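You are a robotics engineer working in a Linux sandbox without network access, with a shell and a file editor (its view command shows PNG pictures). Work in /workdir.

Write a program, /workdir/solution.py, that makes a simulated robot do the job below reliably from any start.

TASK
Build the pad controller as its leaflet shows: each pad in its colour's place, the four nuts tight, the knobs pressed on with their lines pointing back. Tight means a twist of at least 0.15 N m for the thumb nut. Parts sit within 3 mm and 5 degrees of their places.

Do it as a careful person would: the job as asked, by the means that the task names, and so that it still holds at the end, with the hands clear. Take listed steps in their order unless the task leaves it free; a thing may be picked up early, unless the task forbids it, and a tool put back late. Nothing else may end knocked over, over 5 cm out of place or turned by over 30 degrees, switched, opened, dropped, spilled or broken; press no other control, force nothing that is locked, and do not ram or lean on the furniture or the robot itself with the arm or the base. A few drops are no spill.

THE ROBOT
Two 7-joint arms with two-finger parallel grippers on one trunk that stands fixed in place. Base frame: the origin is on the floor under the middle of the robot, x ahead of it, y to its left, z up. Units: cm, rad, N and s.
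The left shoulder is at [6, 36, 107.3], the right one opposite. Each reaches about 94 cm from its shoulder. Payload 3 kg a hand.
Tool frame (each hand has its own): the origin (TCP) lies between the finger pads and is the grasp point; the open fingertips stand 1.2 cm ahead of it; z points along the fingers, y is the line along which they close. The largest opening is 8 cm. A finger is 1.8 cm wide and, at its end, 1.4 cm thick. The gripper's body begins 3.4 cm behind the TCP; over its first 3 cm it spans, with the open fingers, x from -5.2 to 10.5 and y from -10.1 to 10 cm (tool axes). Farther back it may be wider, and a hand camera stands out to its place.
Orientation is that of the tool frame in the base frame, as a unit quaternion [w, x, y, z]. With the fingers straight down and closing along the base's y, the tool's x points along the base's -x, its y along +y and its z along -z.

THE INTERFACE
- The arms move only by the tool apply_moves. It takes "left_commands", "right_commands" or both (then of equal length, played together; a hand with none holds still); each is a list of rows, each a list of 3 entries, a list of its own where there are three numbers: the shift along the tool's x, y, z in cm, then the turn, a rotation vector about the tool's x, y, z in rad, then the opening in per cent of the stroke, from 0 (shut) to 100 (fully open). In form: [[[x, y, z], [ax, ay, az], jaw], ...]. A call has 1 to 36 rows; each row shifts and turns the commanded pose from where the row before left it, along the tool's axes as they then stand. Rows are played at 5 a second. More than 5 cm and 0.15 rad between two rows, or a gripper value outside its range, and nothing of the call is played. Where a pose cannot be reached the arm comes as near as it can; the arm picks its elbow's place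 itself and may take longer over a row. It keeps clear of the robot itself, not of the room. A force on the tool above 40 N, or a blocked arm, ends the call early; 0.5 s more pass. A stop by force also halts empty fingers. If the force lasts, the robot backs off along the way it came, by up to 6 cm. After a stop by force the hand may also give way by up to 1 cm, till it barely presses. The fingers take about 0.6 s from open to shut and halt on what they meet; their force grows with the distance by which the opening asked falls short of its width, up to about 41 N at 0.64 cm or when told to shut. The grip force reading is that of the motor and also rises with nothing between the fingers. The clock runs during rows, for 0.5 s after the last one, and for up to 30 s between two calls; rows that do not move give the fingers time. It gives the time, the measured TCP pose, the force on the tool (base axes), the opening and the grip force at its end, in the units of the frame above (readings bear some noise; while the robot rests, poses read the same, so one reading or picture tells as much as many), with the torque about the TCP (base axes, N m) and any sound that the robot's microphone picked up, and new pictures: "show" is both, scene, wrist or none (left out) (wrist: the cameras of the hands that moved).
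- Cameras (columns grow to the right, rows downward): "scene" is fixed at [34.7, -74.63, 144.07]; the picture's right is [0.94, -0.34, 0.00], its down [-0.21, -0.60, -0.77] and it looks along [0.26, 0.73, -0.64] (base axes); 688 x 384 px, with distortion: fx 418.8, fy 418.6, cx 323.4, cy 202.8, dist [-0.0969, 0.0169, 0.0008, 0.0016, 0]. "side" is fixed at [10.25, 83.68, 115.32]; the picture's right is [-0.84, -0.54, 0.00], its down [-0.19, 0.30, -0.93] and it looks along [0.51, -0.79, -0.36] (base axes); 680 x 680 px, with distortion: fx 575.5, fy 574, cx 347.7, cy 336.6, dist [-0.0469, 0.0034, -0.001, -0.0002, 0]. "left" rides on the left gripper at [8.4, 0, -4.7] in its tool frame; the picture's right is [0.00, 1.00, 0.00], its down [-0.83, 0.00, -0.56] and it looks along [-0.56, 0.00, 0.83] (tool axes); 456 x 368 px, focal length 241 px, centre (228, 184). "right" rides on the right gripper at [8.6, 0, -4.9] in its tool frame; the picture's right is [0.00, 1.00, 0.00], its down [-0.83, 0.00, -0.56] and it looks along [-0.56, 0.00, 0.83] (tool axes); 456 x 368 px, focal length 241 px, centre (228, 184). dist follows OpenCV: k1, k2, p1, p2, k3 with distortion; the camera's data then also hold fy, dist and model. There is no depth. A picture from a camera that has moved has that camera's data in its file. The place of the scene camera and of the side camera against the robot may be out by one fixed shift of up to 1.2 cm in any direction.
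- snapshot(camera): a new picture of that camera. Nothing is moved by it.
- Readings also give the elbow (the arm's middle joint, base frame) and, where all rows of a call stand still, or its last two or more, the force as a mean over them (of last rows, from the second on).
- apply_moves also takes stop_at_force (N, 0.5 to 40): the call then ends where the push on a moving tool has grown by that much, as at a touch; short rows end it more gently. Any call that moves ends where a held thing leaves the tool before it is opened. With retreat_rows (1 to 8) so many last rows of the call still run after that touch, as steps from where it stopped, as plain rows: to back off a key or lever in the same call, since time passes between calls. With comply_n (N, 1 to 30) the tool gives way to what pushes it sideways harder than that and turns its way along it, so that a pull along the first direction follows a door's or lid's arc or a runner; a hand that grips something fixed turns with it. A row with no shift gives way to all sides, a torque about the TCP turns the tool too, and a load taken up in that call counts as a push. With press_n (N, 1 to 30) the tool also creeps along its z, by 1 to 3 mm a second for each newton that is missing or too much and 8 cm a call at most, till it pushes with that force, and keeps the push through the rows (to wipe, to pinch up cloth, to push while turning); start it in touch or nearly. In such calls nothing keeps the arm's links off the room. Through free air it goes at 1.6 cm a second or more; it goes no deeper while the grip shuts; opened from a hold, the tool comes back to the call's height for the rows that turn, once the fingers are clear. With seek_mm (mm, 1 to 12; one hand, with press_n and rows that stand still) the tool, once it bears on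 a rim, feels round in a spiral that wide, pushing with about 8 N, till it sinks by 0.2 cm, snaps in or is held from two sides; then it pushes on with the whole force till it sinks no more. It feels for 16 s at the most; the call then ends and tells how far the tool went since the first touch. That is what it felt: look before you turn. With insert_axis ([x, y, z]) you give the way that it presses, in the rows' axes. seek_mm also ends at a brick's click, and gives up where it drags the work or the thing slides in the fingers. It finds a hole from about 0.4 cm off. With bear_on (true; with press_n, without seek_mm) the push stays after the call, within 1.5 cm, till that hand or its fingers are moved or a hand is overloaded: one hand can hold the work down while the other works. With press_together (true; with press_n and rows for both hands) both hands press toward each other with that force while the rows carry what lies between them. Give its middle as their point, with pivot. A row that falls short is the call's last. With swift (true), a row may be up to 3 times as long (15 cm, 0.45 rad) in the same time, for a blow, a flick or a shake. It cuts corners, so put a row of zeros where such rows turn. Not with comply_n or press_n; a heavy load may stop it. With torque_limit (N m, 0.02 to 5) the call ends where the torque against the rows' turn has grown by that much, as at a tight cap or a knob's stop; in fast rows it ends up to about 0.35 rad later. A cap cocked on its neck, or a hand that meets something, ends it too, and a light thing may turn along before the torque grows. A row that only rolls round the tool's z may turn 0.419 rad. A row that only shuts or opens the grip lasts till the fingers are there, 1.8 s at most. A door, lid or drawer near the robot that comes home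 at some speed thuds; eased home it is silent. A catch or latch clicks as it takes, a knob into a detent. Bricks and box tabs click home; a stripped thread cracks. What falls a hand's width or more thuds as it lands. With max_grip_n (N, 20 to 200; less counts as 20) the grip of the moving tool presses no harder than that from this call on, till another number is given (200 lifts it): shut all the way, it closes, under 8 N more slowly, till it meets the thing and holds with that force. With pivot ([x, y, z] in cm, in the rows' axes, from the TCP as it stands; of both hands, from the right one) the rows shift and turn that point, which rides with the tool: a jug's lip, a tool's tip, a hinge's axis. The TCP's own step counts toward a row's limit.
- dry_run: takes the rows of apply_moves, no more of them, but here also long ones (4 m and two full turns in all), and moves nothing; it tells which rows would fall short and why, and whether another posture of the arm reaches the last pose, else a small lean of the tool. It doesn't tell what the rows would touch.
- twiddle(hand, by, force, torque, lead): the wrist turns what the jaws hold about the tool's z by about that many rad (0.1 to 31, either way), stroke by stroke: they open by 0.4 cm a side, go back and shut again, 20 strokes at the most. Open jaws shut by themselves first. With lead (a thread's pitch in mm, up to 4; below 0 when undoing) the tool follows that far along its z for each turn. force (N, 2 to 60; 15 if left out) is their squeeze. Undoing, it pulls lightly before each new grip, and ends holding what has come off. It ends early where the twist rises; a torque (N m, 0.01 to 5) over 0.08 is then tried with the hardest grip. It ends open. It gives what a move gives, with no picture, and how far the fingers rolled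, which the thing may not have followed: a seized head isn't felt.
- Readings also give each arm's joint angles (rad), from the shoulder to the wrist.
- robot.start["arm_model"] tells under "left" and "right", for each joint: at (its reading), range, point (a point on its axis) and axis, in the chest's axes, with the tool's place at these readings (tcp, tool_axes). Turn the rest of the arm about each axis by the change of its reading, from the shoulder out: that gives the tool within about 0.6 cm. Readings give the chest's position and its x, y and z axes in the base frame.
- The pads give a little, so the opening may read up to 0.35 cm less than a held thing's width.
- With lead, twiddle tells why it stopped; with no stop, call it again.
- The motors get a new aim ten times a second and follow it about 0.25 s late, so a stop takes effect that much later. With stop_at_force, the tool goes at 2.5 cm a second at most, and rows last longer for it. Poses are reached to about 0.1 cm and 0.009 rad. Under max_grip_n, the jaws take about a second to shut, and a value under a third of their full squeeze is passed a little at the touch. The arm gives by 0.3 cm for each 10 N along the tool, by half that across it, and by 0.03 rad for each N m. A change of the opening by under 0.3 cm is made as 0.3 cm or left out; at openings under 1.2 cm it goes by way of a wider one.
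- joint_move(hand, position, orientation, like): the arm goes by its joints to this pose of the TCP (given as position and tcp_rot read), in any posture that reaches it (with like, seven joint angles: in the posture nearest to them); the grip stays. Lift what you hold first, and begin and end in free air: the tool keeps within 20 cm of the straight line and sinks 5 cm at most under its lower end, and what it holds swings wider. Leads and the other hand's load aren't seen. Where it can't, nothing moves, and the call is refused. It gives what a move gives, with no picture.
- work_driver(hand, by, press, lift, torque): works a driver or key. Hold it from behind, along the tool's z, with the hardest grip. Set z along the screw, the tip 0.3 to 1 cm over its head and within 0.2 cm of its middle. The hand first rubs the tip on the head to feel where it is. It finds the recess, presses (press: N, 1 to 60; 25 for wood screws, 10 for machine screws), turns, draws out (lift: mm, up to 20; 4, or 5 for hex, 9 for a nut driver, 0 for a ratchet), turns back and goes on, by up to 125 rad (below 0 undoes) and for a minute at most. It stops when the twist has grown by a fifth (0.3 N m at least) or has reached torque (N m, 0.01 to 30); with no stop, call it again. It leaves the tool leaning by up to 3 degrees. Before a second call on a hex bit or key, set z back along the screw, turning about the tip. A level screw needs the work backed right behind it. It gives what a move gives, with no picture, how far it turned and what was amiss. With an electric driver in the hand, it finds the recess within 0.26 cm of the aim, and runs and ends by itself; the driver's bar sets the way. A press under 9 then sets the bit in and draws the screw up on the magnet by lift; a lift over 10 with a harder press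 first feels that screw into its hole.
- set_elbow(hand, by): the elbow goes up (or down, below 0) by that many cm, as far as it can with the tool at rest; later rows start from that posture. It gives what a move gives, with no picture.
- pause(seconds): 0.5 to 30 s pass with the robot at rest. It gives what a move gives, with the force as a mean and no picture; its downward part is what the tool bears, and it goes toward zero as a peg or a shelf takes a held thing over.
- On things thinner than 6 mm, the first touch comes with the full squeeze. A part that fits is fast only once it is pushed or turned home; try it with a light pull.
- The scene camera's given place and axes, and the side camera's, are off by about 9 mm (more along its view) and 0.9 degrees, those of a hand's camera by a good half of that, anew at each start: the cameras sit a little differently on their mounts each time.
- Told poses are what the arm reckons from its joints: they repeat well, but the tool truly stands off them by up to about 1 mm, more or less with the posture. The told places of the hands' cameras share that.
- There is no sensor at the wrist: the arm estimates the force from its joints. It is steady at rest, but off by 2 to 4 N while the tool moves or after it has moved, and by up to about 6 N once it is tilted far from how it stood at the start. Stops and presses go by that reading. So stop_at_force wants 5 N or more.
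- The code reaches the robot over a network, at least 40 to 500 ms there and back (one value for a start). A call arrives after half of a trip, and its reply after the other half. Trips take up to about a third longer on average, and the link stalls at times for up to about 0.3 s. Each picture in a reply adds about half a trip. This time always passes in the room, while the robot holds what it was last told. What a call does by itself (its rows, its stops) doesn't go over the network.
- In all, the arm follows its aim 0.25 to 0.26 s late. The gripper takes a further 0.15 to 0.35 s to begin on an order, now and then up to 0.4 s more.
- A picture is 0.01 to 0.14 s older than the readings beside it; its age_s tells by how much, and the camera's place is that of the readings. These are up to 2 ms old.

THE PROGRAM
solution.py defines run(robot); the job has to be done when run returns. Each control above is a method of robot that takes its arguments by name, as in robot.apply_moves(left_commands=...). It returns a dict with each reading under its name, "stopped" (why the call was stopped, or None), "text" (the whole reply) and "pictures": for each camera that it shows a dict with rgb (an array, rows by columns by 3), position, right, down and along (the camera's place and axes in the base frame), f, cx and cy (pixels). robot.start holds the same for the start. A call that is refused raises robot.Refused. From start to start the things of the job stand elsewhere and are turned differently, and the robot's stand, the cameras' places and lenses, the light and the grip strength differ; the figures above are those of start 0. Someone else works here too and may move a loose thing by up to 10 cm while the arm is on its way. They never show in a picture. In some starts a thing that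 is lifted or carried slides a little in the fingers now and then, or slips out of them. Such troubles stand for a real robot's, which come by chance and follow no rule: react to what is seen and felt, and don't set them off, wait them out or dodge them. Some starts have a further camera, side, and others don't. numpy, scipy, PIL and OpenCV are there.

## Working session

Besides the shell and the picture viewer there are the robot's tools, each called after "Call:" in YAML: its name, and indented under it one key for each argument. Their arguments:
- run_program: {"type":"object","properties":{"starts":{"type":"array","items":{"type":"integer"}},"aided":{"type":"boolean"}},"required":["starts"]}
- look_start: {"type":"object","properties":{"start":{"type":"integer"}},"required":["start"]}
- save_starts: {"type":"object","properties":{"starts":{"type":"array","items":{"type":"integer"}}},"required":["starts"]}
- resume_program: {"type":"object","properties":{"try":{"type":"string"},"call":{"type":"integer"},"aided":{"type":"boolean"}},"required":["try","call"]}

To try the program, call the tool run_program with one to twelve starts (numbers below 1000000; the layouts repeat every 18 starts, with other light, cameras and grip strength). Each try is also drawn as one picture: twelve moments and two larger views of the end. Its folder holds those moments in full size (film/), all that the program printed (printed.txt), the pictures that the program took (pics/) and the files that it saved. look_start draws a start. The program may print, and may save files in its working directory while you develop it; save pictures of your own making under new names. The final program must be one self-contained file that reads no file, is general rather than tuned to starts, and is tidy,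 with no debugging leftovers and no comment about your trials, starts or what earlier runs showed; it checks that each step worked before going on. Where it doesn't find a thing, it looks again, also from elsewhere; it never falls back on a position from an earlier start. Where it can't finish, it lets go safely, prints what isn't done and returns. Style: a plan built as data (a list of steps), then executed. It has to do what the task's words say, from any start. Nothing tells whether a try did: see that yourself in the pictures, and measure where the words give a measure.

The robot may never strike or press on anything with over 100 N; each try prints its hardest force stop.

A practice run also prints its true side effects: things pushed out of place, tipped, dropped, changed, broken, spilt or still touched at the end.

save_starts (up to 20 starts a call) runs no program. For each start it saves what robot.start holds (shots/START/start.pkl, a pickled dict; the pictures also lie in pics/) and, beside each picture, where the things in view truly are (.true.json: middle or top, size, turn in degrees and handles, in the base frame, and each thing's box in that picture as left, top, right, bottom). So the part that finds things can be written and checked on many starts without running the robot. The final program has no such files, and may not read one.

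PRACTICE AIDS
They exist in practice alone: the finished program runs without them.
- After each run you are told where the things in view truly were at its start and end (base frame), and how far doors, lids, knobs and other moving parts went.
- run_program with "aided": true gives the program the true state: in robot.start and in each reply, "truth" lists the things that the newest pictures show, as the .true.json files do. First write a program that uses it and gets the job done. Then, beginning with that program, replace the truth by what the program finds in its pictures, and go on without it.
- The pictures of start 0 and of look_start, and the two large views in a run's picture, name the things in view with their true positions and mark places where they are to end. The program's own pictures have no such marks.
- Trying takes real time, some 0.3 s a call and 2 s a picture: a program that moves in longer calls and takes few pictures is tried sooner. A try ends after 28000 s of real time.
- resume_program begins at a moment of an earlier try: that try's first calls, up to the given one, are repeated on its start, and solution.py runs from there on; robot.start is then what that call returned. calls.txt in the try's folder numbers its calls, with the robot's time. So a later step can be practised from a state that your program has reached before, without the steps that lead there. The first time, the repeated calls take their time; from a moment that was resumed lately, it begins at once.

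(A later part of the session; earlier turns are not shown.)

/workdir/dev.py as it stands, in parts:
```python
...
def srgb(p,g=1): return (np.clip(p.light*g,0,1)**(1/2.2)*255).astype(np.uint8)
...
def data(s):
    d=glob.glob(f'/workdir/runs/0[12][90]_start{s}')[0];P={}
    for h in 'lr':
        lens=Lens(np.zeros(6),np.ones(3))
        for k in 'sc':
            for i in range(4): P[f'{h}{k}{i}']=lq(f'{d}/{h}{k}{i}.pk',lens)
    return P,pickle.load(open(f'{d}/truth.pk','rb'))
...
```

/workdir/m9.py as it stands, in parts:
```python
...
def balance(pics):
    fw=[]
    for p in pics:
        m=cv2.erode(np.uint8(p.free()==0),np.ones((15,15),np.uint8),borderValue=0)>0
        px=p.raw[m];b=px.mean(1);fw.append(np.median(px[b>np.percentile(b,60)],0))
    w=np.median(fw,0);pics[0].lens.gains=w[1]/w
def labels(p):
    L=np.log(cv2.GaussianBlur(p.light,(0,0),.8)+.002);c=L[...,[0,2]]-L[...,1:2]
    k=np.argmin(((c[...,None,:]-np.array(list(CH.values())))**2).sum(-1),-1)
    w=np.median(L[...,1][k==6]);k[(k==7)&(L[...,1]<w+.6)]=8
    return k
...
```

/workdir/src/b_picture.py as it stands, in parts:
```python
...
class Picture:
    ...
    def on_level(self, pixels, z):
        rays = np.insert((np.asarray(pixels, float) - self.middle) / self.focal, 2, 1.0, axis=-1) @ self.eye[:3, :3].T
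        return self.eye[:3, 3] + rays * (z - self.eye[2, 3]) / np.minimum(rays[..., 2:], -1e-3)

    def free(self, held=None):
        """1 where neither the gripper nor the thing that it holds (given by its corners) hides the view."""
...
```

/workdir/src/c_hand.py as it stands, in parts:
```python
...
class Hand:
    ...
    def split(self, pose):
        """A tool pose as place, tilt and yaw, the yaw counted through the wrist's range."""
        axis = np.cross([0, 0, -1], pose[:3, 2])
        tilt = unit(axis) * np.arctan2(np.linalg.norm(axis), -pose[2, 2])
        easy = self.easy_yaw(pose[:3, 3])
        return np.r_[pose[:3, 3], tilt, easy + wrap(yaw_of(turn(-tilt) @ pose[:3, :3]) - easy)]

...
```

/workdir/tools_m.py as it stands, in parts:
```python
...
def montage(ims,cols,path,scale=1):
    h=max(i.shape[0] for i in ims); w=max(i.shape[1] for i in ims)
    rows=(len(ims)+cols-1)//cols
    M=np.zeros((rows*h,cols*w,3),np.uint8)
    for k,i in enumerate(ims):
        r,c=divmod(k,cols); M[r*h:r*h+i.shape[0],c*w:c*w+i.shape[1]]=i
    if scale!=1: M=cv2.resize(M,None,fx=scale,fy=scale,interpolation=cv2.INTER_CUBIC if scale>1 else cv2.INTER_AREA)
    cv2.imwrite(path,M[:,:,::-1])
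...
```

```bash
cd /workdir; cat src/b_picture.py; cat src/c_hand.py
```

```text
# ---------------------------------------------------------------- pictures and edges

@dataclass
class Lens:
    """What is learnt of a hand's camera: how it sits off its told place, and its white balance."""
    error: np.ndarray
    gains: np.ndarray


class Picture:
    def __init__(self, data, lens, place, opening):
        axes = Rotation.from_matrix(np.stack([data["right"], data["down"], data["along"]], axis=1)).as_matrix()
        self.lens, self.tool, self.opening = lens, pose_of(place, axes @ MOUNT[:3, :3].T), opening
        self.focal, self.middle = data["f"], np.array([data["cx"], data["cy"]])
        self.told = self.tool @ MOUNT
        self.raw = (data["rgb"].astype(np.float32) / 255) ** 2.2
        self.size = np.array(self.raw.shape[1::-1])

    @property
    def light(self):
        return self.raw * self.lens.gains.astype(np.float32)

    @property
    def eye(self):
        return nudged(self.told, self.lens.error)

    def project(self, points, eye=None):
        seen = carry(inverse(self.eye if eye is None else eye), points)
        return self.middle + self.focal * seen[..., :2] / np.maximum(seen[..., 2:], 0.1)

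    def on_level(self, pixels, z):
        rays = np.insert((np.asarray(pixels, float) - self.middle) / self.focal, 2, 1.0, axis=-1) @ self.eye[:3, :3].T
        return self.eye[:3, 3] + rays * (z - self.eye[2, 3]) / np.minimum(rays[..., 2:], -1e-3)

    def free(self, held=None):
        """1 where neither the gripper nor the thing that it holds (given by its corners) hides the view."""
        mask = np.ones(self.raw.shape[:2], np.uint8)
        solids = [] if held is None else [held]
        for side in (-1, 1):
            inner = self.opening / 2 - 0.15
            tip = corners((-1.1, 1.1), (side * inner, side * (inner + 1.75)), (-0.9, TIP + 0.15))
            root = corners((-1.4, 1.4), (side * inner, side * (inner + 3.1)), (-3.6,))
            solids.append(carry(self.tool, np.vstack([tip, root])))
        for solid in solids:
            cv2.fillConvexPoly(mask, cv2.convexHull(self.project(solid).astype(np.int32)), 0)
        return cv2.erode(mask, np.ones((7, 7), np.uint8), borderValue=0)


def sample(image, pixels):
    """The image at the given pixels (rows x columns x 2); 0 outside it."""
    pixels = np.clip(pixels - 0.5, -9, 9999).astype(np.float32)
    return cv2.remap(image, pixels[..., 0], pixels[..., 1], cv2.INTER_LINEAR)


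# An edge sample is a row: its point, its direction, the radius of a rod whose flank it is (else 0), the normal of a
# wall that must face away from the camera (else 0), and the mix of red, green and blue that is higher on its left.
BRIGHT = np.array([1, 1, 1]) / 3
GREEN = np.array([-1.0, 1.0, 0.0])
BLUE = np.array([0.0, 0.0, 1.0])


def samples(points, along, mix, radius=0.0, wall=0.0):
    rows = np.zeros((len(points), 13))
    rows[:, :3], rows[:, 3:6], rows[:, 6], rows[:, 7:10], rows[:, 10:] = points, along, radius, wall, mix
    return rows


def line(start, end, count, mix, wall=0, radius=0.0):
    """A straight edge; wall is 1 where a wall falls away on its right and -1 where one does on its left."""
    start, end = np.array(start, float), np.array(end, float)
    along = unit(end - start)
    points = start + np.linspace(0.1, 0.9, count)[:, None] * (end - start)
    return samples(points, along, mix, radius, wall * np.cross(along, [0, 0, 1]))


def square(middle, half, z, count, mix, wall=0):
    ends = [(middle[0] + a * half[0], middle[1] + b * half[1], z) for a, b in ((-1, -1), (1, -1), (1, 1), (-1, 1))]
    return np.vstack([line(ends[k], ends[(k + 1) % 4], count, mix, wall) for k in range(4)])


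def circle(middle, radius, z, count, mix, wall=0):
    angles = np.linspace(0, 2 * np.pi, count, endpoint=False)
    out = np.stack([np.cos(angles), np.sin(angles), np.zeros(count)], axis=1)
    return samples([*middle, z] + radius * out, np.cross([0, 0, 1], out), mix, 0.0, wall * out)


def rod(middle, radius, low, high, count, mix):
    ends = (*middle, low), (*middle, high)
    return np.vstack([line(*ends, count, mix, radius=radius), line(*ends[::-1], count, mix, radius=radius)])


def edge_pixels(shape, pose, picture, eye):
    points, along = carry(pose, shape[:, :3]), shape[:, 3:6] @ pose[:3, :3].T
    points = points + shape[:, 6:7] * unit(np.cross(along, eye[:3, 3] - points))
    return picture.project(points, eye), points, along


Found = namedtuple("Found", "pixels normals seen good")


def search_edges(shape, pose, picture, light, free, span):
    """Looks across each edge sample, span pixels either way, for the nearest strong step."""
    eye = picture.eye
    pixels, points, along = edge_pixels(shape, pose, picture, eye)
    tangents = unit(picture.project(points + 0.01 * along) - pixels)
    normals = np.stack([tangents[:, 1], -tangents[:, 0]], axis=1)
    steps = np.arange(-span - 1, span + 1.01, 0.25)
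    spots = pixels[:, None] + steps[:, None] * normals[:, None]
    profile = sum(sample(light, spots + side * tangents[:, None]) for side in (-0.8, 0, 0.8))
    level = profile.mean(axis=(1, 2)) + 0.01
    profile = np.einsum("nsc,nc->ns", profile, shape[:, 10:])
    rise, steps = profile[:, 4:] - profile[:, :-4], steps[2:-2]
    rise, steps = (rise[:, :-2] + rise[:, 1:-1] + rise[:, 2:]) / 3, steps[1:-1]
    peaks = (rise[:, 1:-1] >= rise[:, :-2]) & (rise[:, 1:-1] > rise[:, 2:])
    best = 1 + np.argmax(peaks * rise[:, 1:-1] * np.exp(-0.4 * (steps[1:-1] / span) ** 2), axis=1)
    rows = np.arange(len(shape))
    before, top, after = (rise[rows, best + k] for k in (-1, 0, 1))
    offset = steps[best] + 0.125 * (before - after) / np.minimum(before - 2 * top + after, -1e-9)
    facing = np.einsum("nc,nc->n", shape[:, 7:10] @ pose[:3, :3].T, eye[:3, 3] - points)
    seen = (sample(free, pixels[:, None])[:, 0] > 0) & (facing <= 0)
    good = seen & peaks[rows, best - 1] & (top > 0.06 * level)
    return Found(pixels + np.clip(offset, -span, span)[:, None] * normals, normals, seen, good)


Fit = namedtuple("Fit", "pose share count")  # share: of the edge samples in view, those that lie on an edge
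LEVEL, UPRIGHT, ANY = (0, 1, 5), (0, 1, 2, 5), (0, 1, 2, 3, 4, 5)


def fit(shape, pose, pictures, freedoms=LEVEL, spans=(6, 3, 2, 1.5), held=None, calibrate=False, tone=1.0):
    """Moves the pose till the shape lies on the pictures' edges; with calibrate, the camera on its mount too."""
    lens, count = pictures[0].lens, len(freedoms)
    images = [(cv2.GaussianBlur(picture.light, (0, 0), 0.5) ** tone, picture.free(held)) for picture in pictures]
    stiffness = np.array([0.2, 0.2, 0.2, 1, 1, 1])[list(freedoms)]
    if calibrate:
        stiffness = np.r_[stiffness, 1, 1, 1, 30, 30, 30]

    def state(values):
        change = np.zeros(6)
        change[list(freedoms)] = values[:count]
        return nudged(pose, change), lens.error + (values[count:] if calibrate else 0)

    def misses(values):
        place, error = state(values)
        return np.concatenate([
            ((edge_pixels(shape, place, picture, nudged(picture.told, error))[0] - found.pixels)
             * found.normals).sum(axis=1)[found.good] for picture, found in zip(pictures, finds)])

    for span in spans:
        finds = [search_edges(shape, pose, picture, *image, span) for picture, image in zip(pictures, images)]
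        values = np.zeros(len(stiffness))
        miss = misses(values)
        if len(miss) < 8:
            return Fit(pose, 0.0, 0)
        slopes = np.stack([(misses(1e-4 * row) - miss) / 1e-4 for row in np.eye(len(values))], axis=1)
        for scale in np.geomspace(span, max(0.3, span / 6), 8):
            weighed = slopes / (1 + ((miss + slopes @ values) / scale) ** 2)[:, None]
            values = -np.linalg.solve(weighed.T @ slopes + np.diag(stiffness ** 2), weighed.T @ miss)
        hits = int((abs(misses(values)) < 0.9).sum())
        pose, lens.error = state(values)
    return Fit(pose, hits / sum(found.seen.sum() for found in finds), hits)


def board_shape():
    edges = [square((0, 0), SHEET, 0, 16, GREEN, 1), square((0, -2.2), (9.22, 4.82), GRID_HEIGHT, 12, BRIGHT, 1)]
    edges += [square(pocket, (1.78, 1.78), GRID_HEIGHT, 6, -BRIGHT, -1) for pocket in POCKETS]
    return np.vstack(edges + [circle(stud, 0.4, 0, 12, -GREEN, -1) for stud in STUDS])


def plate_shape():
    edges = [square((0, 0), SHEET, 0, 16, BRIGHT, 1)]
    edges += [square(pocket, (1.575, 1.575), 0, 6, -BLUE, -1) for pocket in POCKETS]
    edges += [circle(shaft, 0.4, 0, 12, -BRIGHT, -1) for shaft in SHAFTS]
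    return np.vstack(edges + [circle(stud, 0.275, 0, 8, -BRIGHT, -1) for stud in STUDS])


def pad_shape(mix):
    return np.vstack([square((0, 0), (1.4, 1.4), 1.5, 8, mix), square((0, 0), (1.62, 1.62), 0, 8, mix, -1)])


def stud_shape(low, high):
    return np.vstack([rod(stud, 0.28, low, high, 6, BLUE) for stud in STUDS])


def nut_shape():
    return np.vstack([circle((0, 0), 0.985, 1.48, 24, BRIGHT), circle((0, 0), 0.255, 1.48, 10, -BRIGHT)])


def knob_shape():
    return np.vstack([circle((0, 0), 0.97, 1.8, 24, -BRIGHT, 1), circle((0, 0), 1.05, 0, 24, -BRIGHT, -1),
                      rod((0, 0), 1.02, 0, 1.8, 4, -BRIGHT)])


# ---------------------------------------------------------------- the hands

class Trouble(Exception):
    """A step has gone wrong."""


class Hand:
    def __init__(self, robot, name):
        self.robot, self.name = robot, name
        self.side = 1 if name == "left" else -1
        self.shoulder = np.array(robot.start["chest position"]) + [6, 36 * self.side, 0]
        self.lens = Lens(np.zeros(6), np.ones(3))
        self.read(robot.start)
        self.aim, self.jaw = self.pose, 8.0

    def read(self, reply):
        axes = Rotation.from_quat(np.roll(reply[f"{self.name}_tcp_rot"], -1)).as_matrix()
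        self.pose = pose_of(reply[f"{self.name}_position"], axes)
        self.width, self.force = reply[f"{self.name}_width"], np.array(reply[f"{self.name}_wrist_force"])
        self.reply = reply

    def easy_yaw(self, place):
        """The yaw at which the wrist is in the middle of its range."""
        return np.arctan2(place[1] - self.shoulder[1], place[0] - self.shoulder[0]) - 0.785 * self.side

    def split(self, pose):
        """A tool pose as place, tilt and yaw, the yaw counted through the wrist's range."""
        axis = np.cross([0, 0, -1], pose[:3, 2])
        tilt = unit(axis) * np.arctan2(np.linalg.norm(axis), -pose[2, 2])
        easy = self.easy_yaw(pose[:3, 3])
        return np.r_[pose[:3, 3], tilt, easy + wrap(yaw_of(turn(-tilt) @ pose[:3, :3]) - easy)]

    def rows(self, poses, step=4.5):
        rows, aim = [], self.aim
        for pose in poses:
            start, end = self.split(aim), self.split(pose)
            way = end - start
            count = int(max(np.linalg.norm(way[:3]) / step, (np.linalg.norm(way[3:6]) + abs(way[6])) / 0.14)) + 1
            for share in np.arange(1, count + 1) / count:
                now = start + share * way
                following = pose_of(now[:3], turn(now[3:6]) @ tool_pose(now[:3], now[6])[:3, :3])
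                change, aim = inverse(aim) @ following, following
                rows.append([change[:3, 3].tolist(), turn_vector(change[:3, :3]).tolist(), self.jaw / 0.08])
        return rows

    def play(self, *poses, step=4.5, rest=0, **options):
        """Moves the aim through the poses in straight lines; False where the move was stopped or fell short."""
        rows = self.rows(list(poses) + [poses[-1]] * rest, step)
        for first in range(0, len(rows), 36):
            self.read(self.robot.apply_moves(**{f"{self.name}_commands": rows[first:first + 36]}, **options))
            if self.reply["stopped"]:
                break
        miss = self.miss(poses[-1])
        arrived = not self.reply["stopped"] and np.linalg.norm(miss[:3]) < 1.3 and np.linalg.norm(miss[3:]) < 0.06
        self.aim = poses[-1] if arrived else self.pose
        return arrived

    def go(self, *poses, step=4.5, rest=1, **options):
        """A move through free air. What the tool misses at its end is made up for in the next move."""
        arrived = self.play(*poses, step=step, rest=rest, **options)
        miss = 0.6 * self.miss(self.aim)
        self.aim = pose_of(self.aim[:3, 3] - miss[:3], turn(-miss[3:]) @ self.aim[:3, :3])
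        return arrived

    def set_jaw(self, opening, **options):
        self.jaw = float(np.clip(opening, 0, 8))
        self.play(self.aim, **options)

    def miss(self, pose):
        return np.r_[pose[:3, 3] - self.pose[:3, 3], turn_vector(pose[:3, :3] @ self.pose[:3, :3].T)]

    def settle(self, pose, tries=5, near=0.035):
        """Makes up for the joints' friction, till the tool stands at the pose."""
        for _ in range(tries):
            miss = self.miss(pose)
            if np.linalg.norm(miss[:2]) < near and abs(miss[2]) < 0.06 and abs(miss[3:]).max() < 0.0035:
                break
            self.go(pose)

    def picture(self):
        self.play(self.aim, show="wrist")
        return Picture(self.reply["pictures"][self.name], self.lens, self.pose[:3, 3], self.width)

    def view_pose(self, target, distance, yaw=0.0, lean=0.0):
        axes = tool_pose(target, yaw, lean)[:3, :3]
        return pose_of(target[:3] - axes @ (distance * LENS_AXES[:, 2] + MOUNT[:3, 3]), axes)
```

```bash
cd /workdir; cat dev.py; cat m9.py; cat exlib.py; cat ex12.py
```

```text
import glob,pickle,json,sys,os
for _f in sorted(glob.glob('/workdir/src/[a-y]_*.py')): exec(compile(open(_f).read(),_f,'exec'))
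from tools_m import montage,pk
np.set_printoptions(suppress=True,precision=3,linewidth=200)
def lens_axes(data): return Rotation.from_matrix(np.stack([data['right'],data['down'],data['along']],axis=1)).as_matrix()
def mkpic(d,lens,opening=8,mount=(8.55,0,-4.8)):
    C=lens_axes(d);R=C@LENS_AXES.T
    return Picture(d,lens,d['position']-R@np.array(mount),opening)
def srgb(p,g=1): return (np.clip(p.light*g,0,1)**(1/2.2)*255).astype(np.uint8)
def overlay(p,items,k=2,g=1,held=None,gamma=1):
    I=cv2.resize(srgb(p,g),None,fx=k,fy=k,interpolation=cv2.INTER_CUBIC)
    fr=p.free(held)
    cs,_=cv2.findContours(cv2.resize(fr,None,fx=k,fy=k,interpolation=cv2.INTER_NEAREST),cv2.RETR_LIST,cv2.CHAIN_APPROX_NONE);cv2.drawContours(I,cs,-1,(0,255,0),1)
    for shape,pose in items:
        f=search_edges(shape,pose,p,cv2.GaussianBlur(p.light,(0,0),.5)**gamma,fr,1.5);uv=edge_pixels(shape,pose,p,p.eye)[0]
        for u,q,s,gd in zip(uv,f.pixels,f.seen,f.good):
            if s: cv2.circle(I,tuple((u*k-.5).round().astype(int).tolist()),1,(255,0,255) if gd and np.linalg.norm(u-q)<.9 else (0,255,255),-1)
    return I
def crop(p,items,P,r=40,k=5,g=1,gamma=1,held=None):
    I=overlay(p,items,k,g,held,gamma);u=(p.project(np.array(P))*k).astype(int);I=cv2.copyMakeBorder(I,r*k,r*k,r*k,r*k,0)
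    u=np.clip(u,0,p.size*k)
    return I[u[1]:u[1]+2*r*k,u[0]:u[0]+2*r*k]
def ps(T): return f'[{T[0,3]:.3f} {T[1,3]:.3f} {T[2,3]:.3f} yaw {yaw_of(T):.4f} tilt {T[0,2]:.4f} {T[1,2]:.4f}]'
def dims(make,x0,pose,pics,freedoms=LEVEL,spans=(3,2,2,1.5,1.5),gamma=1):
    from scipy.optimize import least_squares
    names=list(x0);x=np.array([x0[n] for n in names],float);n=len(names)
    poses=pose if isinstance(pose,list) else [pose]
    for span in spans:
        sh=make(**dict(zip(names,x)))
        F=[[search_edges(sh,T,p,cv2.GaussianBlur(p.light,(0,0),.5)**gamma,p.free(),span) for p in pics] for T in poses]
        def st(v):
            out=[]
            for i,T in enumerate(poses):
                c=np.zeros(6);c[list(freedoms)]=v[n+i*len(freedoms):n+(i+1)*len(freedoms)];out.append(nudged(T,c))
            return out
        def res(v):
            s=make(**dict(zip(names,v[:n])))
            return np.concatenate([((edge_pixels(s,T,p,p.eye)[0]-f.pixels)*f.normals).sum(1)[f.good] for T,ff in zip(st(v),F) for p,f in zip(pics,ff)]+[(v[:n]-x)*.3,v[n:]*.3])
        s=least_squares(res,np.r_[x,np.zeros(len(freedoms)*len(poses))],loss='cauchy',f_scale=.3,max_nfev=20)
        x=s.x[:n];poses=st(s.x)
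    print(len(s.fun),np.median(abs(s.fun)).round(3),{a:round(float(b),3) for a,b in zip(names,x)})
    for T in poses[:4]: print('   ',ps(T))
    return make(**dict(zip(names,x))),poses
def lp(run,tag,lens=None):
    d=pickle.load(open(glob.glob(f'/workdir/runs/{run:03d}_*/{tag}.pk')[0],'rb'))
    T=d['told'];lens=lens or Lens(d['error'].copy(),np.ones(3))
    return Picture(dict(f=d['f'],cx=d['mid'][0],cy=d['mid'][1],position=T[:3,3],right=T[:3,0],down=T[:3,1],along=T[:3,2],rgb=d['raw']),lens,d['tool'][:3,3],d['opening'])
def sh(run,tags,cols=3,scale=1.4,g=1.5,path='/workdir/tmp/m1.png'):
    montage([srgb(lp(run,t),g)[::-1,::-1] for t in tags.split()],cols,path,scale)
def lq(path,lens=None):
    d=pickle.load(open(path,'rb'));T=d['told'];lens=lens or Lens(d['error'].copy(),np.ones(3))
    return Picture(dict(f=d['f'],cx=d['mid'][0],cy=d['mid'][1],position=T[:3,3],right=T[:3,0],down=T[:3,1],along=T[:3,2],rgb=d['raw']),lens,d['tool'][:3,3],d['opening'])
def data(s):
    d=glob.glob(f'/workdir/runs/0[12][90]_start{s}')[0];P={}
    for h in 'lr':
        lens=Lens(np.zeros(6),np.ones(3))
        for k in 'sc':
            for i in range(4): P[f'{h}{k}{i}']=lq(f'{d}/{h}{k}{i}.pk',lens)
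    return P,pickle.load(open(f'{d}/truth.pk','rb'))
def ortho(p,z,x=(30,105),y=(-72,60),s=6):
    X,Y=np.meshgrid(np.arange(x[1],x[0],-1/s),np.arange(y[1],y[0],-1/s),indexing='ij')
    W=np.stack([X,Y,0*X+z],-1);uv=p.project(W);d=W-p.eye[:3,3]
    return sample(p.light,uv),sample(p.free(),uv)*(-d[...,2]/np.linalg.norm(d,axis=-1))
def mosaic(pics,z=74,**k):
    O=[ortho(p,z,**k) for p in pics];I=np.stack([o[0] for o in O]);b=np.argmax([o[1] for o in O],0)
    return (np.clip(np.take_along_axis(I,b[None,...,None],0)[0]*1.5,0,1)**(1/2.2)*255).astype(np.uint8)
from dev import *
CH={"red":(2.17,-0.21),"yellow":(0.4,-2.28),"blue":(-0.93,1.07),"purple":(0.74,1.35),"green":(-1.79,-1.08),"brass":(0.38,-1.2),"wood":(0.45,-0.58),"grey":(0.03,-0.05)}
COL=np.array([(255,0,0),(255,255,0),(0,0,255),(160,0,255),(0,160,0),(255,160,0),(110,80,50),(255,255,255),(0,0,0)],np.uint8)
def balance(pics):
    fw=[]
    for p in pics:
        m=cv2.erode(np.uint8(p.free()==0),np.ones((15,15),np.uint8),borderValue=0)>0
        px=p.raw[m];b=px.mean(1);fw.append(np.median(px[b>np.percentile(b,60)],0))
    w=np.median(fw,0);pics[0].lens.gains=w[1]/w
def labels(p):
    L=np.log(cv2.GaussianBlur(p.light,(0,0),.8)+.002);c=L[...,[0,2]]-L[...,1:2]
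    k=np.argmin(((c[...,None,:]-np.array(list(CH.values())))**2).sum(-1),-1)
    w=np.median(L[...,1][k==6]);k[(k==7)&(L[...,1]<w+.6)]=8
    return k
if __name__=='__main__':
  ims=[]
  for s,t in ((20,'ls1'),(21,'rs0'),(23,'rs1'),(31,'rs3'),(33,'rs0'),(35,'rs1')):
    P,T=data(s)
    for h in 'lr': balance([P[f'{h}s{i}'] for i in range(4)])
    ims+=[srgb(P[t])[::-1,::-1],COL[labels(P[t])][::-1,::-1]]
  montage(ims,4,'tmp/m1.png')
import pickle
np.set_printoptions(suppress=True,precision=3,linewidth=200)
def ps(T): return f'[{T[0,3]:.3f} {T[1,3]:.3f} {T[2,3]:.3f} yaw {yaw_of(T):.4f} tilt {T[0,2]:.4f} {T[1,2]:.4f}]'
def snap(h,tag):
    p=h.picture(); pickle.dump(dict(raw=(p.raw**(1/2.2)*255).round().astype(np.uint8),told=p.told,tool=p.tool,opening=p.opening,error=h.lens.error,f=p.focal,mid=p.middle),open(tag+'.pk','wb')); return p
def view(h,target,d,yaw,lean,tag):
    h.go(h.view_pose(np.array(target,float),d,yaw,lean),rest=2); return snap(h,tag)
def st(h,tag=''):
    r=h.reply; m=-h.miss(h.aim)
    print(tag,'t',r['time_s'],'p',h.pose[:3,3],'e',m[:3],m[3:].round(4).tolist(),'F',h.force,r[h.name+'_torque'],'w',h.width,r[h.name+'_gripper_force'],r['stopped'],r.get('sound',''))
def tr(h,name):
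    for t in h.reply.get('truth',[]):
        if name in t['name']: print('   truth',t['name'],t['centre'],t['yaw'],t['tilt'],t['foot_top_z'])
def run(robot):
    L=Hand(robot,'left');R=Hand(robot,'right');T={}
    def note(r):
        for t in r.get('truth',[]): T[t['name'],tuple(t.get('centre',t.get('top',[])))]=t
    note(robot.start)
    for h in (L,R): h.go(tool_pose([45,40*h.side,105],0))
    for h,name,shape in ((L,'board',board_shape()),(R,'plate',plate_shape())):
        s=h.side
        for i,(x,y,l) in enumerate([(55,42,-.45),(55,12,-.45),(68,12,0),(70,42,0)]):
            h.go(tool_pose([x,y*s,104],0,l),rest=2);snap(h,f'{h.name[0]}s{i}');note(h.reply)
        t=[t for t in T.values() if name in t['name']][0];c=np.array([*t['centre'][:2],76.2])
        view(h,c,27,1.2*s*-1,-.45,f'{h.name[0]}c0');note(h.reply)
        for i,(z,y) in enumerate([(6,-3.0),(6,-1.5),(6,0)]):
            h.go(tool_pose(c+[0,0,z],y*s),rest=2);snap(h,f'{h.name[0]}c{i+1}');note(h.reply)
        h.go(moved(h.aim,[0,0,12]),tool_pose([45,40*h.side,105],0))
    pickle.dump(list(T.values()),open('truth.pk','wb'))
```

View /workdir/start0/pics/000_scene.png

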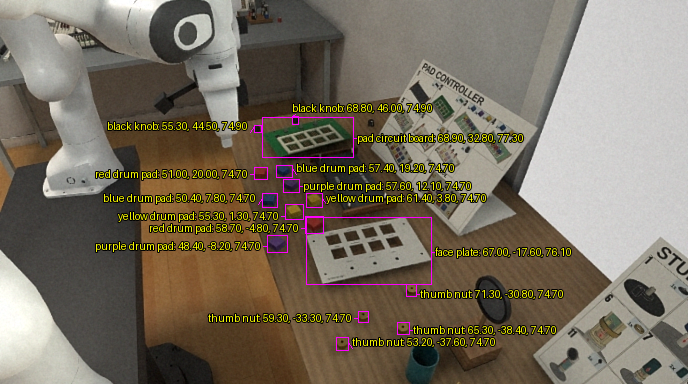

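```bash
cd /workdir; cat > t1.py <<'E'
from m9 import *
P,T=data(20)
for h in 'lr': balance([P[f'{h}s{i}'] for i in range(4)])
montage([srgb(P[t])[::-1,::-1] for t in 'ls0 ls1 rs1 rs0 ls3 ls2 rs2 rs3 lc0 lc1 rc0 rc3'.split()],4,'tmp/m1.png')
for t in T: print(t['name'],t.get('centre'),t.get('yaw'))
print(T[0])
E
python t1.py; cat ex3.py ex4.py ex6.py
```

```text
pad circuit board [58.5, 13.7, 77.3] 5.0
face plate [58.9, -39.1, 76.1] -179.0
yellow drum pad [45.8, -10.5, 74.7] -94.0
purple drum pad [40.8, 16.3, 74.7] -153.0
purple drum pad [50.4, -22.8, 74.7] -6.0
blue drum pad [48.6, -28.4, 74.7] -88.0
red drum pad [37.4, -14.7, 74.7] -81.0
yellow drum pad [42.0, -0.5, 74.7] -35.0
red drum pad [50.1, -3.4, 74.7] -66.0
blue drum pad [52.1, -12.6, 74.7] 131.0
thumb nut [47.8, -49.8, 74.7] -157.0
thumb nut [41.0, -23.9, 74.7] 24.0
thumb nut [42.0, -56.1, 74.7] -174.0
thumb nut [76.3, -54.7, 74.7] 68.0
black knob [44.3, 26.2, 74.9] -70.0
black knob [49.6, 27.7, 74.9] -108.0
{'name': 'pad circuit board', 'centre': [58.5, 13.7, 77.3], 'size': [24.8, 14.6, 2.5], 'yaw': 5.0, 'tilt': 0, 'foot_top_z': [76.0, 78.5]}
def run(robot):
    L=Hand(robot,'left');R=Hand(robot,'right')
    L.lens.error=np.array([ 0.02,0.078,-1.471,-0.003,0.004,0.004])
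    R.go(tool_pose([40,-36,105],0))
    B=level_pose(68.907,32.822,76.147,0.1268); C=level_pose(73.495,8.02,75.6,-1.5718)
    grip=tool_pose([0,0,1.23],np.pi/2)
    L.jaw=2.2
    L.go(moved(B@grip,[0,0,15]),moved(B@grip,[0,0,1]),rest=2);L.settle(moved(B@grip,[0,0,1]));st(L,'above');snap(L,'g0')
    for dz in (.2,.1,0,-.1,-.2):
        L.go(moved(L.aim,[0,0,(B@grip)[2,3]+dz-L.aim[2,3]]),rest=1);st(L,f'dz {dz}')
    L.go(moved(L.aim,[0,0,.15]));st(L)
    L.set_jaw(0);st(L,'shut');L.go(L.aim,rest=2);st(L);p=snap(L,'g1')
    f=fit(board_shape(),B,[p],LEVEL);print(ps(f.pose),f[1:], ps(inverse(L.pose)@f.pose))
    B=f.pose;held=inverse(p.tool)@B
    L.go(moved(L.aim,[0,0,1]),step=.5,rest=2);st(L,'lift');tr(L,'board')
    L.go(moved(L.aim,[0,0,6]),step=1.5,rest=2);st(L,'lift');p=snap(L,'g2')
    f=fit(board_shape(),p.tool@held,[p],ANY);print(ps(f.pose),f[1:], ps(inverse(p.tool)@f.pose))
    held=inverse(p.tool)@f.pose
    def at(h): return C@level_pose(0,0,h+.16)@inverse(held)
    L.go(at(7),step=2.5,rest=2);st(L,'over');p=snap(L,'g3')
    f=fit(board_shape(),p.tool@held,[p],ANY);print(ps(f.pose),f[1:], ps(inverse(p.tool)@f.pose))
    held=inverse(p.tool)@f.pose
    L.go(at(2.7),step=2,rest=2);L.settle(at(2.7));st(L,'near');snap(L,'g4')
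    for h in np.r_[2.4,2.2,2,1.6,1.2,1,.8,.6,.4,.2,0,-.1]:
        L.go(moved(L.aim,[0,0,at(h)[2,3]-L.aim[2,3]]),step=.3,rest=1);st(L,f'h {h:.1f}')
        if L.pose[2,3]-L.aim[2,3]>.2: break
    p=snap(L,'g5')
    f=fit(board_shape(),p.tool@held,[p],ANY);print(ps(f.pose),f[1:], ps(inverse(p.tool)@f.pose))
    L.set_jaw(2.2);st(L,'open');L.go(moved(L.aim,[0,0,8]),rest=2);p=snap(L,'g6')
    f=fit(board_shape(),f.pose,[p,view(L,C[:3,3],26,-.6,-.3,'g7')],ANY);print(ps(f.pose),f[1:])
    print(L.reply['text'])
MIX=dict(red=(1,-1.75,0),yellow=(0,1,-2.3),blue=(-.25,0,1),purple=(0,-.44,1))
def run(robot):
    L=Hand(robot,'left');R=Hand(robot,'right')
    L.lens.error=np.array([ 0.02,0.078,-1.471,-0.003,0.004,0.004])
    B=level_pose(73.48,8.0,75.745,-1.5724)
    pads=[('yellow',61.4,3.8,-79),('purple',57.6,12.1,33),('purple',48.4,-8.2,-61),('blue',50.4,7.8,64),('red',51,20,-24),('yellow',55.3,1.3,98),('red',58.7,-4.8,-67),('blue',57.4,19.2,117)]
    for i,(c,x,y,a) in enumerate(pads):
        P=level_pose(x,y,74,wrap(np.radians(a),np.pi/2));shape=pad_shape(np.array(MIX[c]))
        depth=.7
        grip=tool_pose([0,0,1.5-depth+1.23],0)
        L.jaw=4.6
        L.go(moved(P@grip,[0,0,8]),moved(P@grip,[0,0,3.5]),rest=3);p=snap(L,f'p{i}a')
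        f=fit(shape[:32],P,[p],LEVEL,(8,5,3,2));print(c,ps(f.pose),f[1:]);P=f.pose
        L.go(P@grip,step=1.5,rest=1);st(L,'down')
        L.set_jaw(0,max_grip_n=20);st(L,'shut')
        held=inverse(grip);held[[0,2],3]=(inverse(L.pose)@P)[[0,2],3]
        T=B@level_pose(*POCKETS[i],0,np.pi/2+(0 if i%2==0 else -np.pi/2))
        at=lambda h: moved(T@inverse(held),[0,0,h])
        L.go(moved(L.aim,[0,0,7]),at(5),at(1.8),rest=2);L.settle(at(1.8));st(L,'near');p=snap(L,f'p{i}b')
        f=fit(board_shape(),B,[p],LEVEL,(5,3,2),held=carry(p.tool@held,corners((-1.7,1.7),(-1.7,1.7),(0,1.5))));print(ps(f.pose),f[1:])
        L.go(at(.5),step=.5);L.settle(at(.5),3);st(L,'.5')
        for h in (0.1,-.15):
            L.play(moved(L.aim,[0,0,at(h)[2,3]-L.aim[2,3]]),step=.5,rest=1);st(L,f'h {h:.1f}')
        snap(L,f'p{i}c')
        L.set_jaw(L.width+.45);st(L,'open')
        L.go(moved(L.aim,[0,0,4]),step=1,rest=2);p=snap(L,f'p{i}d');tr(L,c)
        f=fit(shape[:32],T,[p],LEVEL,(5,3,2));print(ps(inverse(T)@f.pose),f[1:])
    L.jaw=8;p=view(L,B[:3,3],24,0,-.4,'all');f=fit(board_shape(),B,[p],LEVEL,(5,3,2));print(ps(f.pose),f[1:])
    L.go(tool_pose([45,40,100],0))
    c=np.array([67,-17.6,76.2])
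    pics=[view(R,c,d,y,l,f'f{i}') for i,(d,y,l) in enumerate([(32,0,-.45),(27,1.2,-.45),(27,-1.2,-.45),(24,0,-.1)])]
    f=fit(plate_shape(),level_pose(*c,3.07),pics,UPRIGHT,(10,8,6,4,3,2,1.5),calibrate=True);print(ps(f.pose),f.share,R.lens.error)
    pics=[view(R,B[:3,3],d,y,l,f'r{i}') for i,(d,y,l) in enumerate([(26,0,-.2),(26,.7,-.2),(24,-.4,-.1),(22,.2,0)])]
    f=fit(board_shape(),B,pics,UPRIGHT,(5,3,2));print(ps(f.pose),f[1:])
    f=fit(np.vstack([rod(s,.28,1.1,2.1,6,BLUE) for s in STUDS]),f.pose,pics,LEVEL,(3,2,1.5),tone=.2);print(ps(f.pose),f[1:])
    R.go(tool_pose([62,-18,95],0))
def both(L,R,a,b,step=1.0):
    ra,rb=L.rows([a],step),R.rows([b],step)
    n=max(len(ra),len(rb))+1
    pad=lambda r,h:r+[[[0,0,0],[0,0,0],h.jaw/.08]]*(n-len(r))
    r=L.robot.apply_moves(left_commands=pad(ra,L),right_commands=pad(rb,R));L.read(r);R.read(r);L.aim,R.aim=a,b
def run(robot):
    L=Hand(robot,'left');R=Hand(robot,'right')
    L.lens.error=np.array([ 0.02,0.078,-1.2,-0.003,0.004,0.004])
    P=level_pose(67,-17.6,76.2,3.08)
    R.jaw=L.jaw=8
    pics=[]
    for i,(h,y) in enumerate([(14,0),(4.5,-1.5),(4.5,0),(4.5,1.5),(4.5,3.0)]):
        R.go(tool_pose(P[:3,3]+[0,0,h],y),rest=2);pics.append(snap(R,f'k{i}'))
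    f=fit(plate_shape(),P,pics,UPRIGHT,(10,8,6,4,3,2,1.5),calibrate=True);print(ps(f.pose),f.share,R.lens.error)
    R.go(tool_pose([55,-35,95],1.5))
    B=level_pose(73.8,8.12,75.745,-1.575);pics=[]
    for i,(h,y) in enumerate([(14,0),(6,1.3),(6,-.2),(6,-1.7),(6,-3.2)]):
        L.go(tool_pose(B[:3,3]+[-3,0,h],y),rest=2);pics.append(snap(L,f'm{i}'))
    f=fit(board_shape(),B,pics,UPRIGHT,(10,8,6,4,3,2,1.5),calibrate=True);print(ps(f.pose),f.share,L.lens.error)
    B=level_pose(73.8,8.12,75.745,-1.575)
    gl=B@tool_pose([-11.1,-5,2.4],0);gr=B@tool_pose([11.1,-5,2.4],np.pi)
    L.jaw=R.jaw=3
    L.go(moved(gl,[0,0,10]),moved(gl,[0,0,4]),rest=2);p=snap(L,'l');f=fit(board_shape(),B,[p]);print(ps(f.pose),f[1:]);gl=f.pose@tool_pose([-11.1,-5,2.4],0)
    L.go(gl,step=1.5);st(L)
    print(R.go(moved(gr,[0,0,10]),moved(gr,[0,0,4]),rest=2));st(R);print(R.reply['text'][:300]);p=snap(R,'r');f=fit(board_shape(),B,[p]);print(ps(f.pose),f[1:]);gr=f.pose@tool_pose([11.1,-5,2.4],np.pi)
    R.go(gr,step=1.5);st(R)
    L.set_jaw(0);R.set_jaw(0);st(L);st(R)
    for k in range(3):
        both(L,R,moved(L.aim,[-4,0,0]),moved(R.aim,[-4,0,0]));st(L,'L');st(R,'R')
    L.set_jaw(3);R.set_jaw(3)
    both(L,R,moved(L.aim,[0,0,8]),moved(R.aim,[0,0,8]),3)
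    L.go(tool_pose([45,40,100],0))
    p=view(R,B[:3,3]+[-12,0,0],26,0,-.2,'after');f=fit(board_shape(),moved(B,[-12,0,0]),[p],LEVEL,(10,6,4,2));print(ps(f.pose),f[1:])
    R.go(tool_pose([90,-10,95],0));print(R.reply['text'])
    R.go(tool_pose([62,-18,95],0))
```

View /workdir/tmp/m1.png

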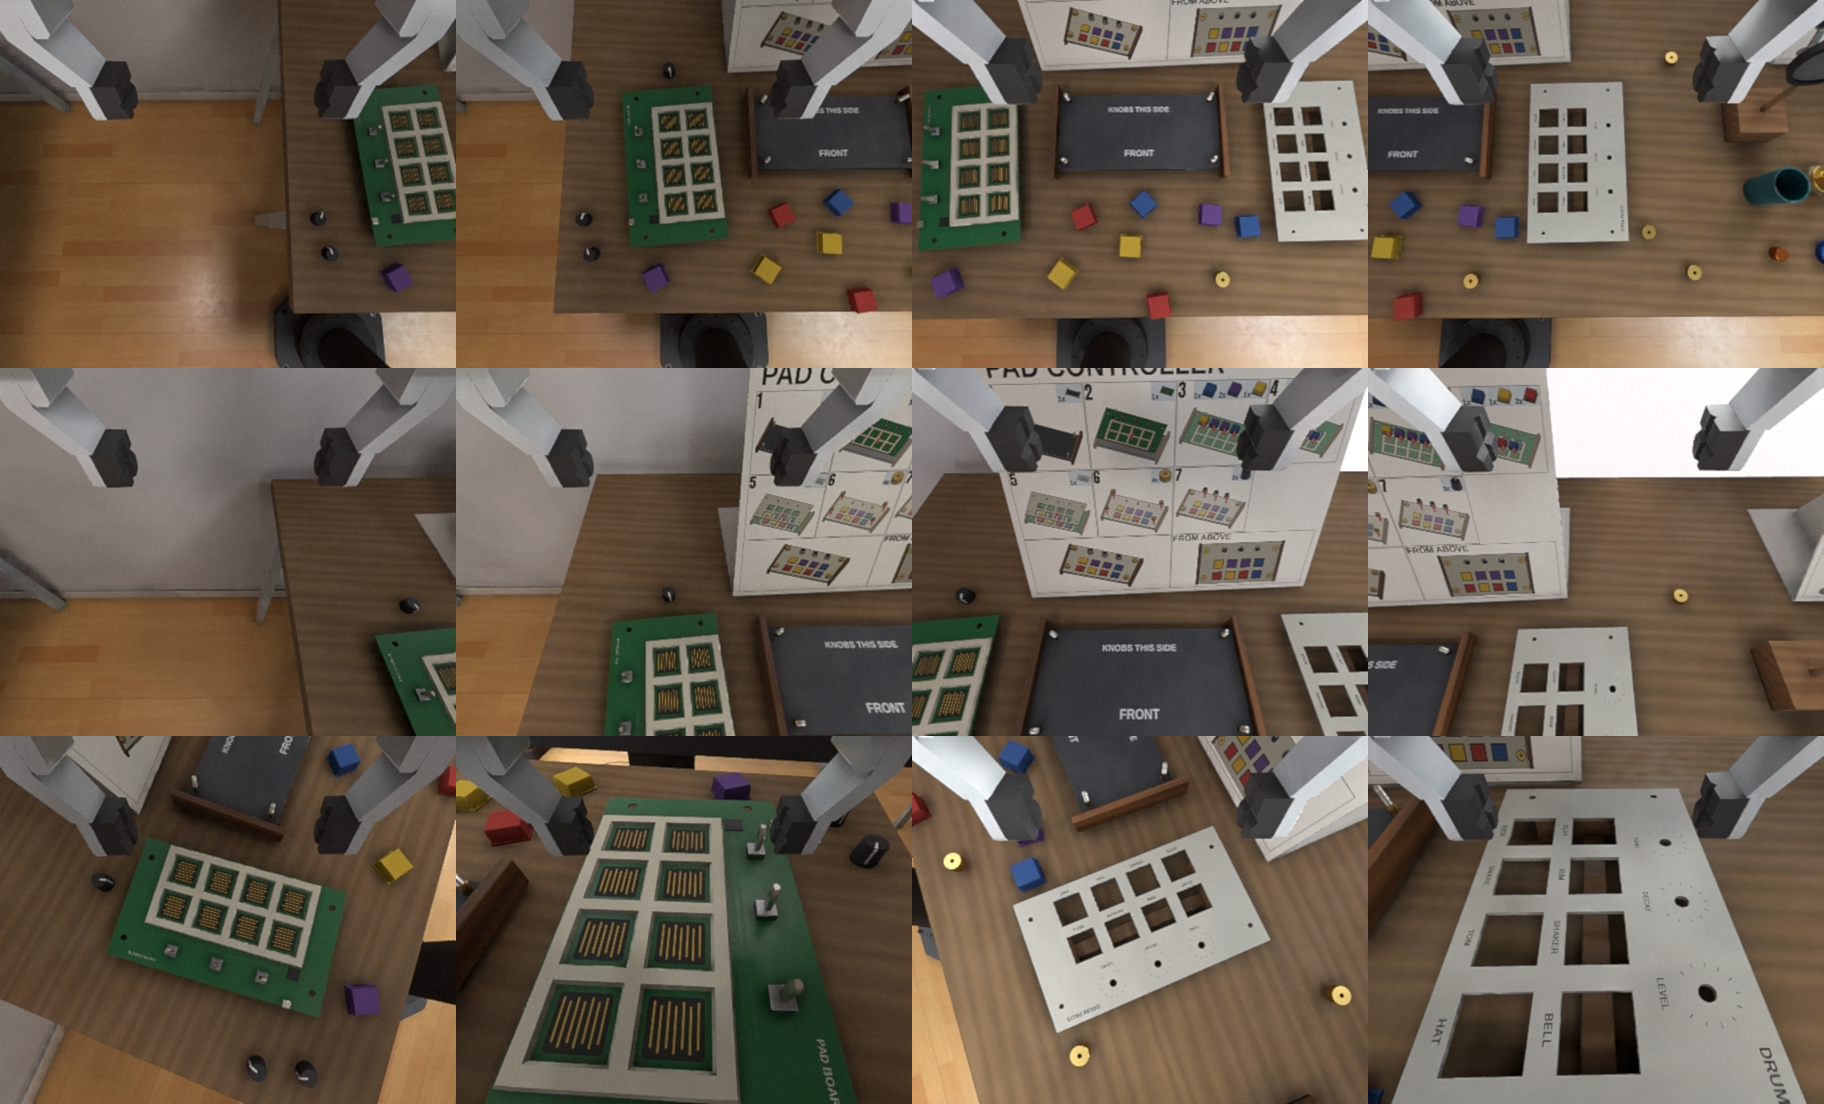

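```bash
cd /workdir; cat > t1.py <<'E'
from m9 import *
# levels of wood / floor / cup, per start and lens
for s in range(18,36):
    P,T=data(s);out=[]
    for h in 'lr':
        pics=[P[f'{h}s{i}'] for i in range(4)];balance(pics)
        row=[]
        for t in ('s1','s2','c0','c1','c3'):
            p=P[h+t];L=np.log(cv2.GaussianBlur(p.light,(0,0),.8)+.002);k=labels(p);m=(k==6)&(p.free()>0)
            row.append(np.median(L[...,1][m]))
        p=P[h+'s1'];L=np.log(cv2.GaussianBlur(p.light,(0,0),.8)+.002);c=L[...,[0,2]]-L[...,1:2];k=labels(p)
        W=p.on_level(np.stack(np.meshgrid(np.arange(456),np.arange(368)),-1),74)
        fl=(W[...,0]<34)&((k==6)|(k==5));tb=(W[...,0]>52)&(k==6)&(abs(W[...,1])<30)
        m=cv2.erode(np.uint8(p.free()==0),np.ones((15,15),np.uint8),borderValue=0)>0
        b=L[...,1][m]
        out.append(f"{h} g{p.lens.gains.round(2)} {np.round(row,2)} fing {np.percentile(b,80):.2f} tb {np.median(c[tb],0).round(2)} fl {np.median(c[fl],0).round(2)} {np.median(L[...,1][fl]):.1f}")
    print(s,*out[:1+(s%3==0)],sep='\n   ')
E
python t1.py
```

```text
18
   l g[1.   1.   1.06] [-2.81 -3.32 -2.95 -3.08 -3.26] fing -1.46 tb [ 0.44 -0.59] fl [ 0.58 -0.7 ] -1.8
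   r g[1.08 1.   1.02] [-2.19 -2.59 -1.88 -2.97 -3.24] fing -1.09 tb [ 0.51 -0.61] fl [ 0.54 -0.73] -1.6
19
   l g[1.06 1.   0.99] [-2.7  -3.09 -2.78 -3.07 -3.2 ] fing -1.14 tb [ 0.47 -0.63] fl [ 0.68 -0.88] -1.8
20
   l g[0.96 1.   0.99] [-3.03 -2.97 -2.96 -3.27 -2.95] fing -1.44 tb [ 0.55 -0.68] fl [ 0.67 -0.7 ] -2.0
21
   l g[1.14 1.   0.95] [-2.4  -2.4  -2.09 -2.46 -2.4 ] fing -0.97 tb [ 0.48 -0.66] fl [ 0.53 -0.74] -1.1
   r g[1.01 1.   1.01] [-2.08 -2.45 -2.   -2.39 -2.55] fing -0.61 tb [ 0.49 -0.61] fl [ 0.44 -0.62] -0.9
22
   l g[1.1  1.   0.82] [-2.34 -3.05 -2.74 -2.94 -3.08] fing -1.08 tb [ 0.48 -0.63] fl [ 0.67 -0.89] -1.6
23
   l g[1.15 1.   0.9 ] [-2.02 -2.55 -2.72 -2.92 -2.84] fing -1.00 tb [ 0.43 -0.59] fl [ 0.6  -0.89] -1.6
24
   l g[1.11 1.   0.9 ] [-1.9  -2.23 -2.44 -2.59 -2.95] fing -0.97 tb [ 0.44 -0.59] fl [ 0.61 -0.91] -1.4
   r g[1.16 1.   0.9 ] [-1.57 -2.23 -1.58 -2.16 -2.74] fing -0.63 tb [ 0.51 -0.64] fl [ 0.59 -0.86] -1.3
25
   l g[1.04 1.   1.05] [-2.62 -3.1  -3.08 -3.32 -3.15] fing -1.46 tb [ 0.5  -0.62] fl [ 0.66 -0.82] -2.0
26
   l g[1.15 1.   0.95] [-2.14 -2.78 -2.35 -2.93 -2.99] fing -1.15 tb [ 0.48 -0.64] fl [ 0.64 -0.83] -1.3
27
   l g[1.1  1.   0.94] [-2.22 -2.71 -2.83 -3.04 -2.83] fing -1.04 tb [ 0.46 -0.61] fl [ 0.65 -0.93] -1.6
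   r g[1.22 1.   0.86] [-1.88 -2.41 -1.39 -2.19 -2.38] fing -0.84 tb [ 0.48 -0.62] fl [ 0.56 -0.82] -1.5
28
   l g[1.17 1.   0.95] [-2.1  -2.46 -2.23 -2.41 -2.5 ] fing -0.71 tb [ 0.46 -0.56] fl [ 0.65 -0.84] -1.2
29
   l g[0.99 1.   0.93] [-2.25 -2.94 -2.82 -3.45 -3.32] fing -1.17 tb [ 0.43 -0.62] fl [ 0.68 -0.92] -1.9
30
   l g[1.07 1.   1.01] [-2.22 -2.55 -2.67 -2.68 -2.85] fing -1.19 tb [ 0.37 -0.53] fl [ 0.56 -0.83] -1.7
   r g[1.18 1.   0.89] [-1.7  -2.17 -1.45 -2.2  -2.14] fing -0.78 tb [ 0.46 -0.6 ] fl [ 0.53 -0.83] -1.3
31
   l g[1.18 1.   0.96] [-2.29 -2.68 -2.42 -2.73 -3.05] fing -1.20 tb [ 0.42 -0.51] fl [ 0.61 -0.77] -1.5
32
   l g[0.93 1.   1.12] [-2.61 -3.01 -2.67 -2.94 -2.87] fing -0.89 tb [ 0.48 -0.65] fl [ 0.64 -0.8 ] -1.8
33
   l g[1.21 1.   0.81] [-2.75 -2.82 -2.85 -3.48 -3.18] fing -1.47 tb [ 0.48 -0.63] fl [ 0.6  -0.74] -1.9
   r g[1.27 1.   0.81] [-2.39 -2.91 -2.52 -2.69 -3.14] fing -1.14 tb [ 0.56 -0.62] fl [ 0.56 -0.71] -1.5
34
   l g[1.07 1.   1.02] [-2.94 -3.2  -2.97 -3.06 -3.31] fing -1.07 tb [ 0.53 -0.64] fl [ 0.74 -0.91] -2.2
35
   l g[1.23 1.   0.99] [-2.34 -2.82 -2.83 -3.15 -3.28] fing -1.50 tb [ 0.5  -0.62] fl [ 0.63 -0.84] -1.4
```

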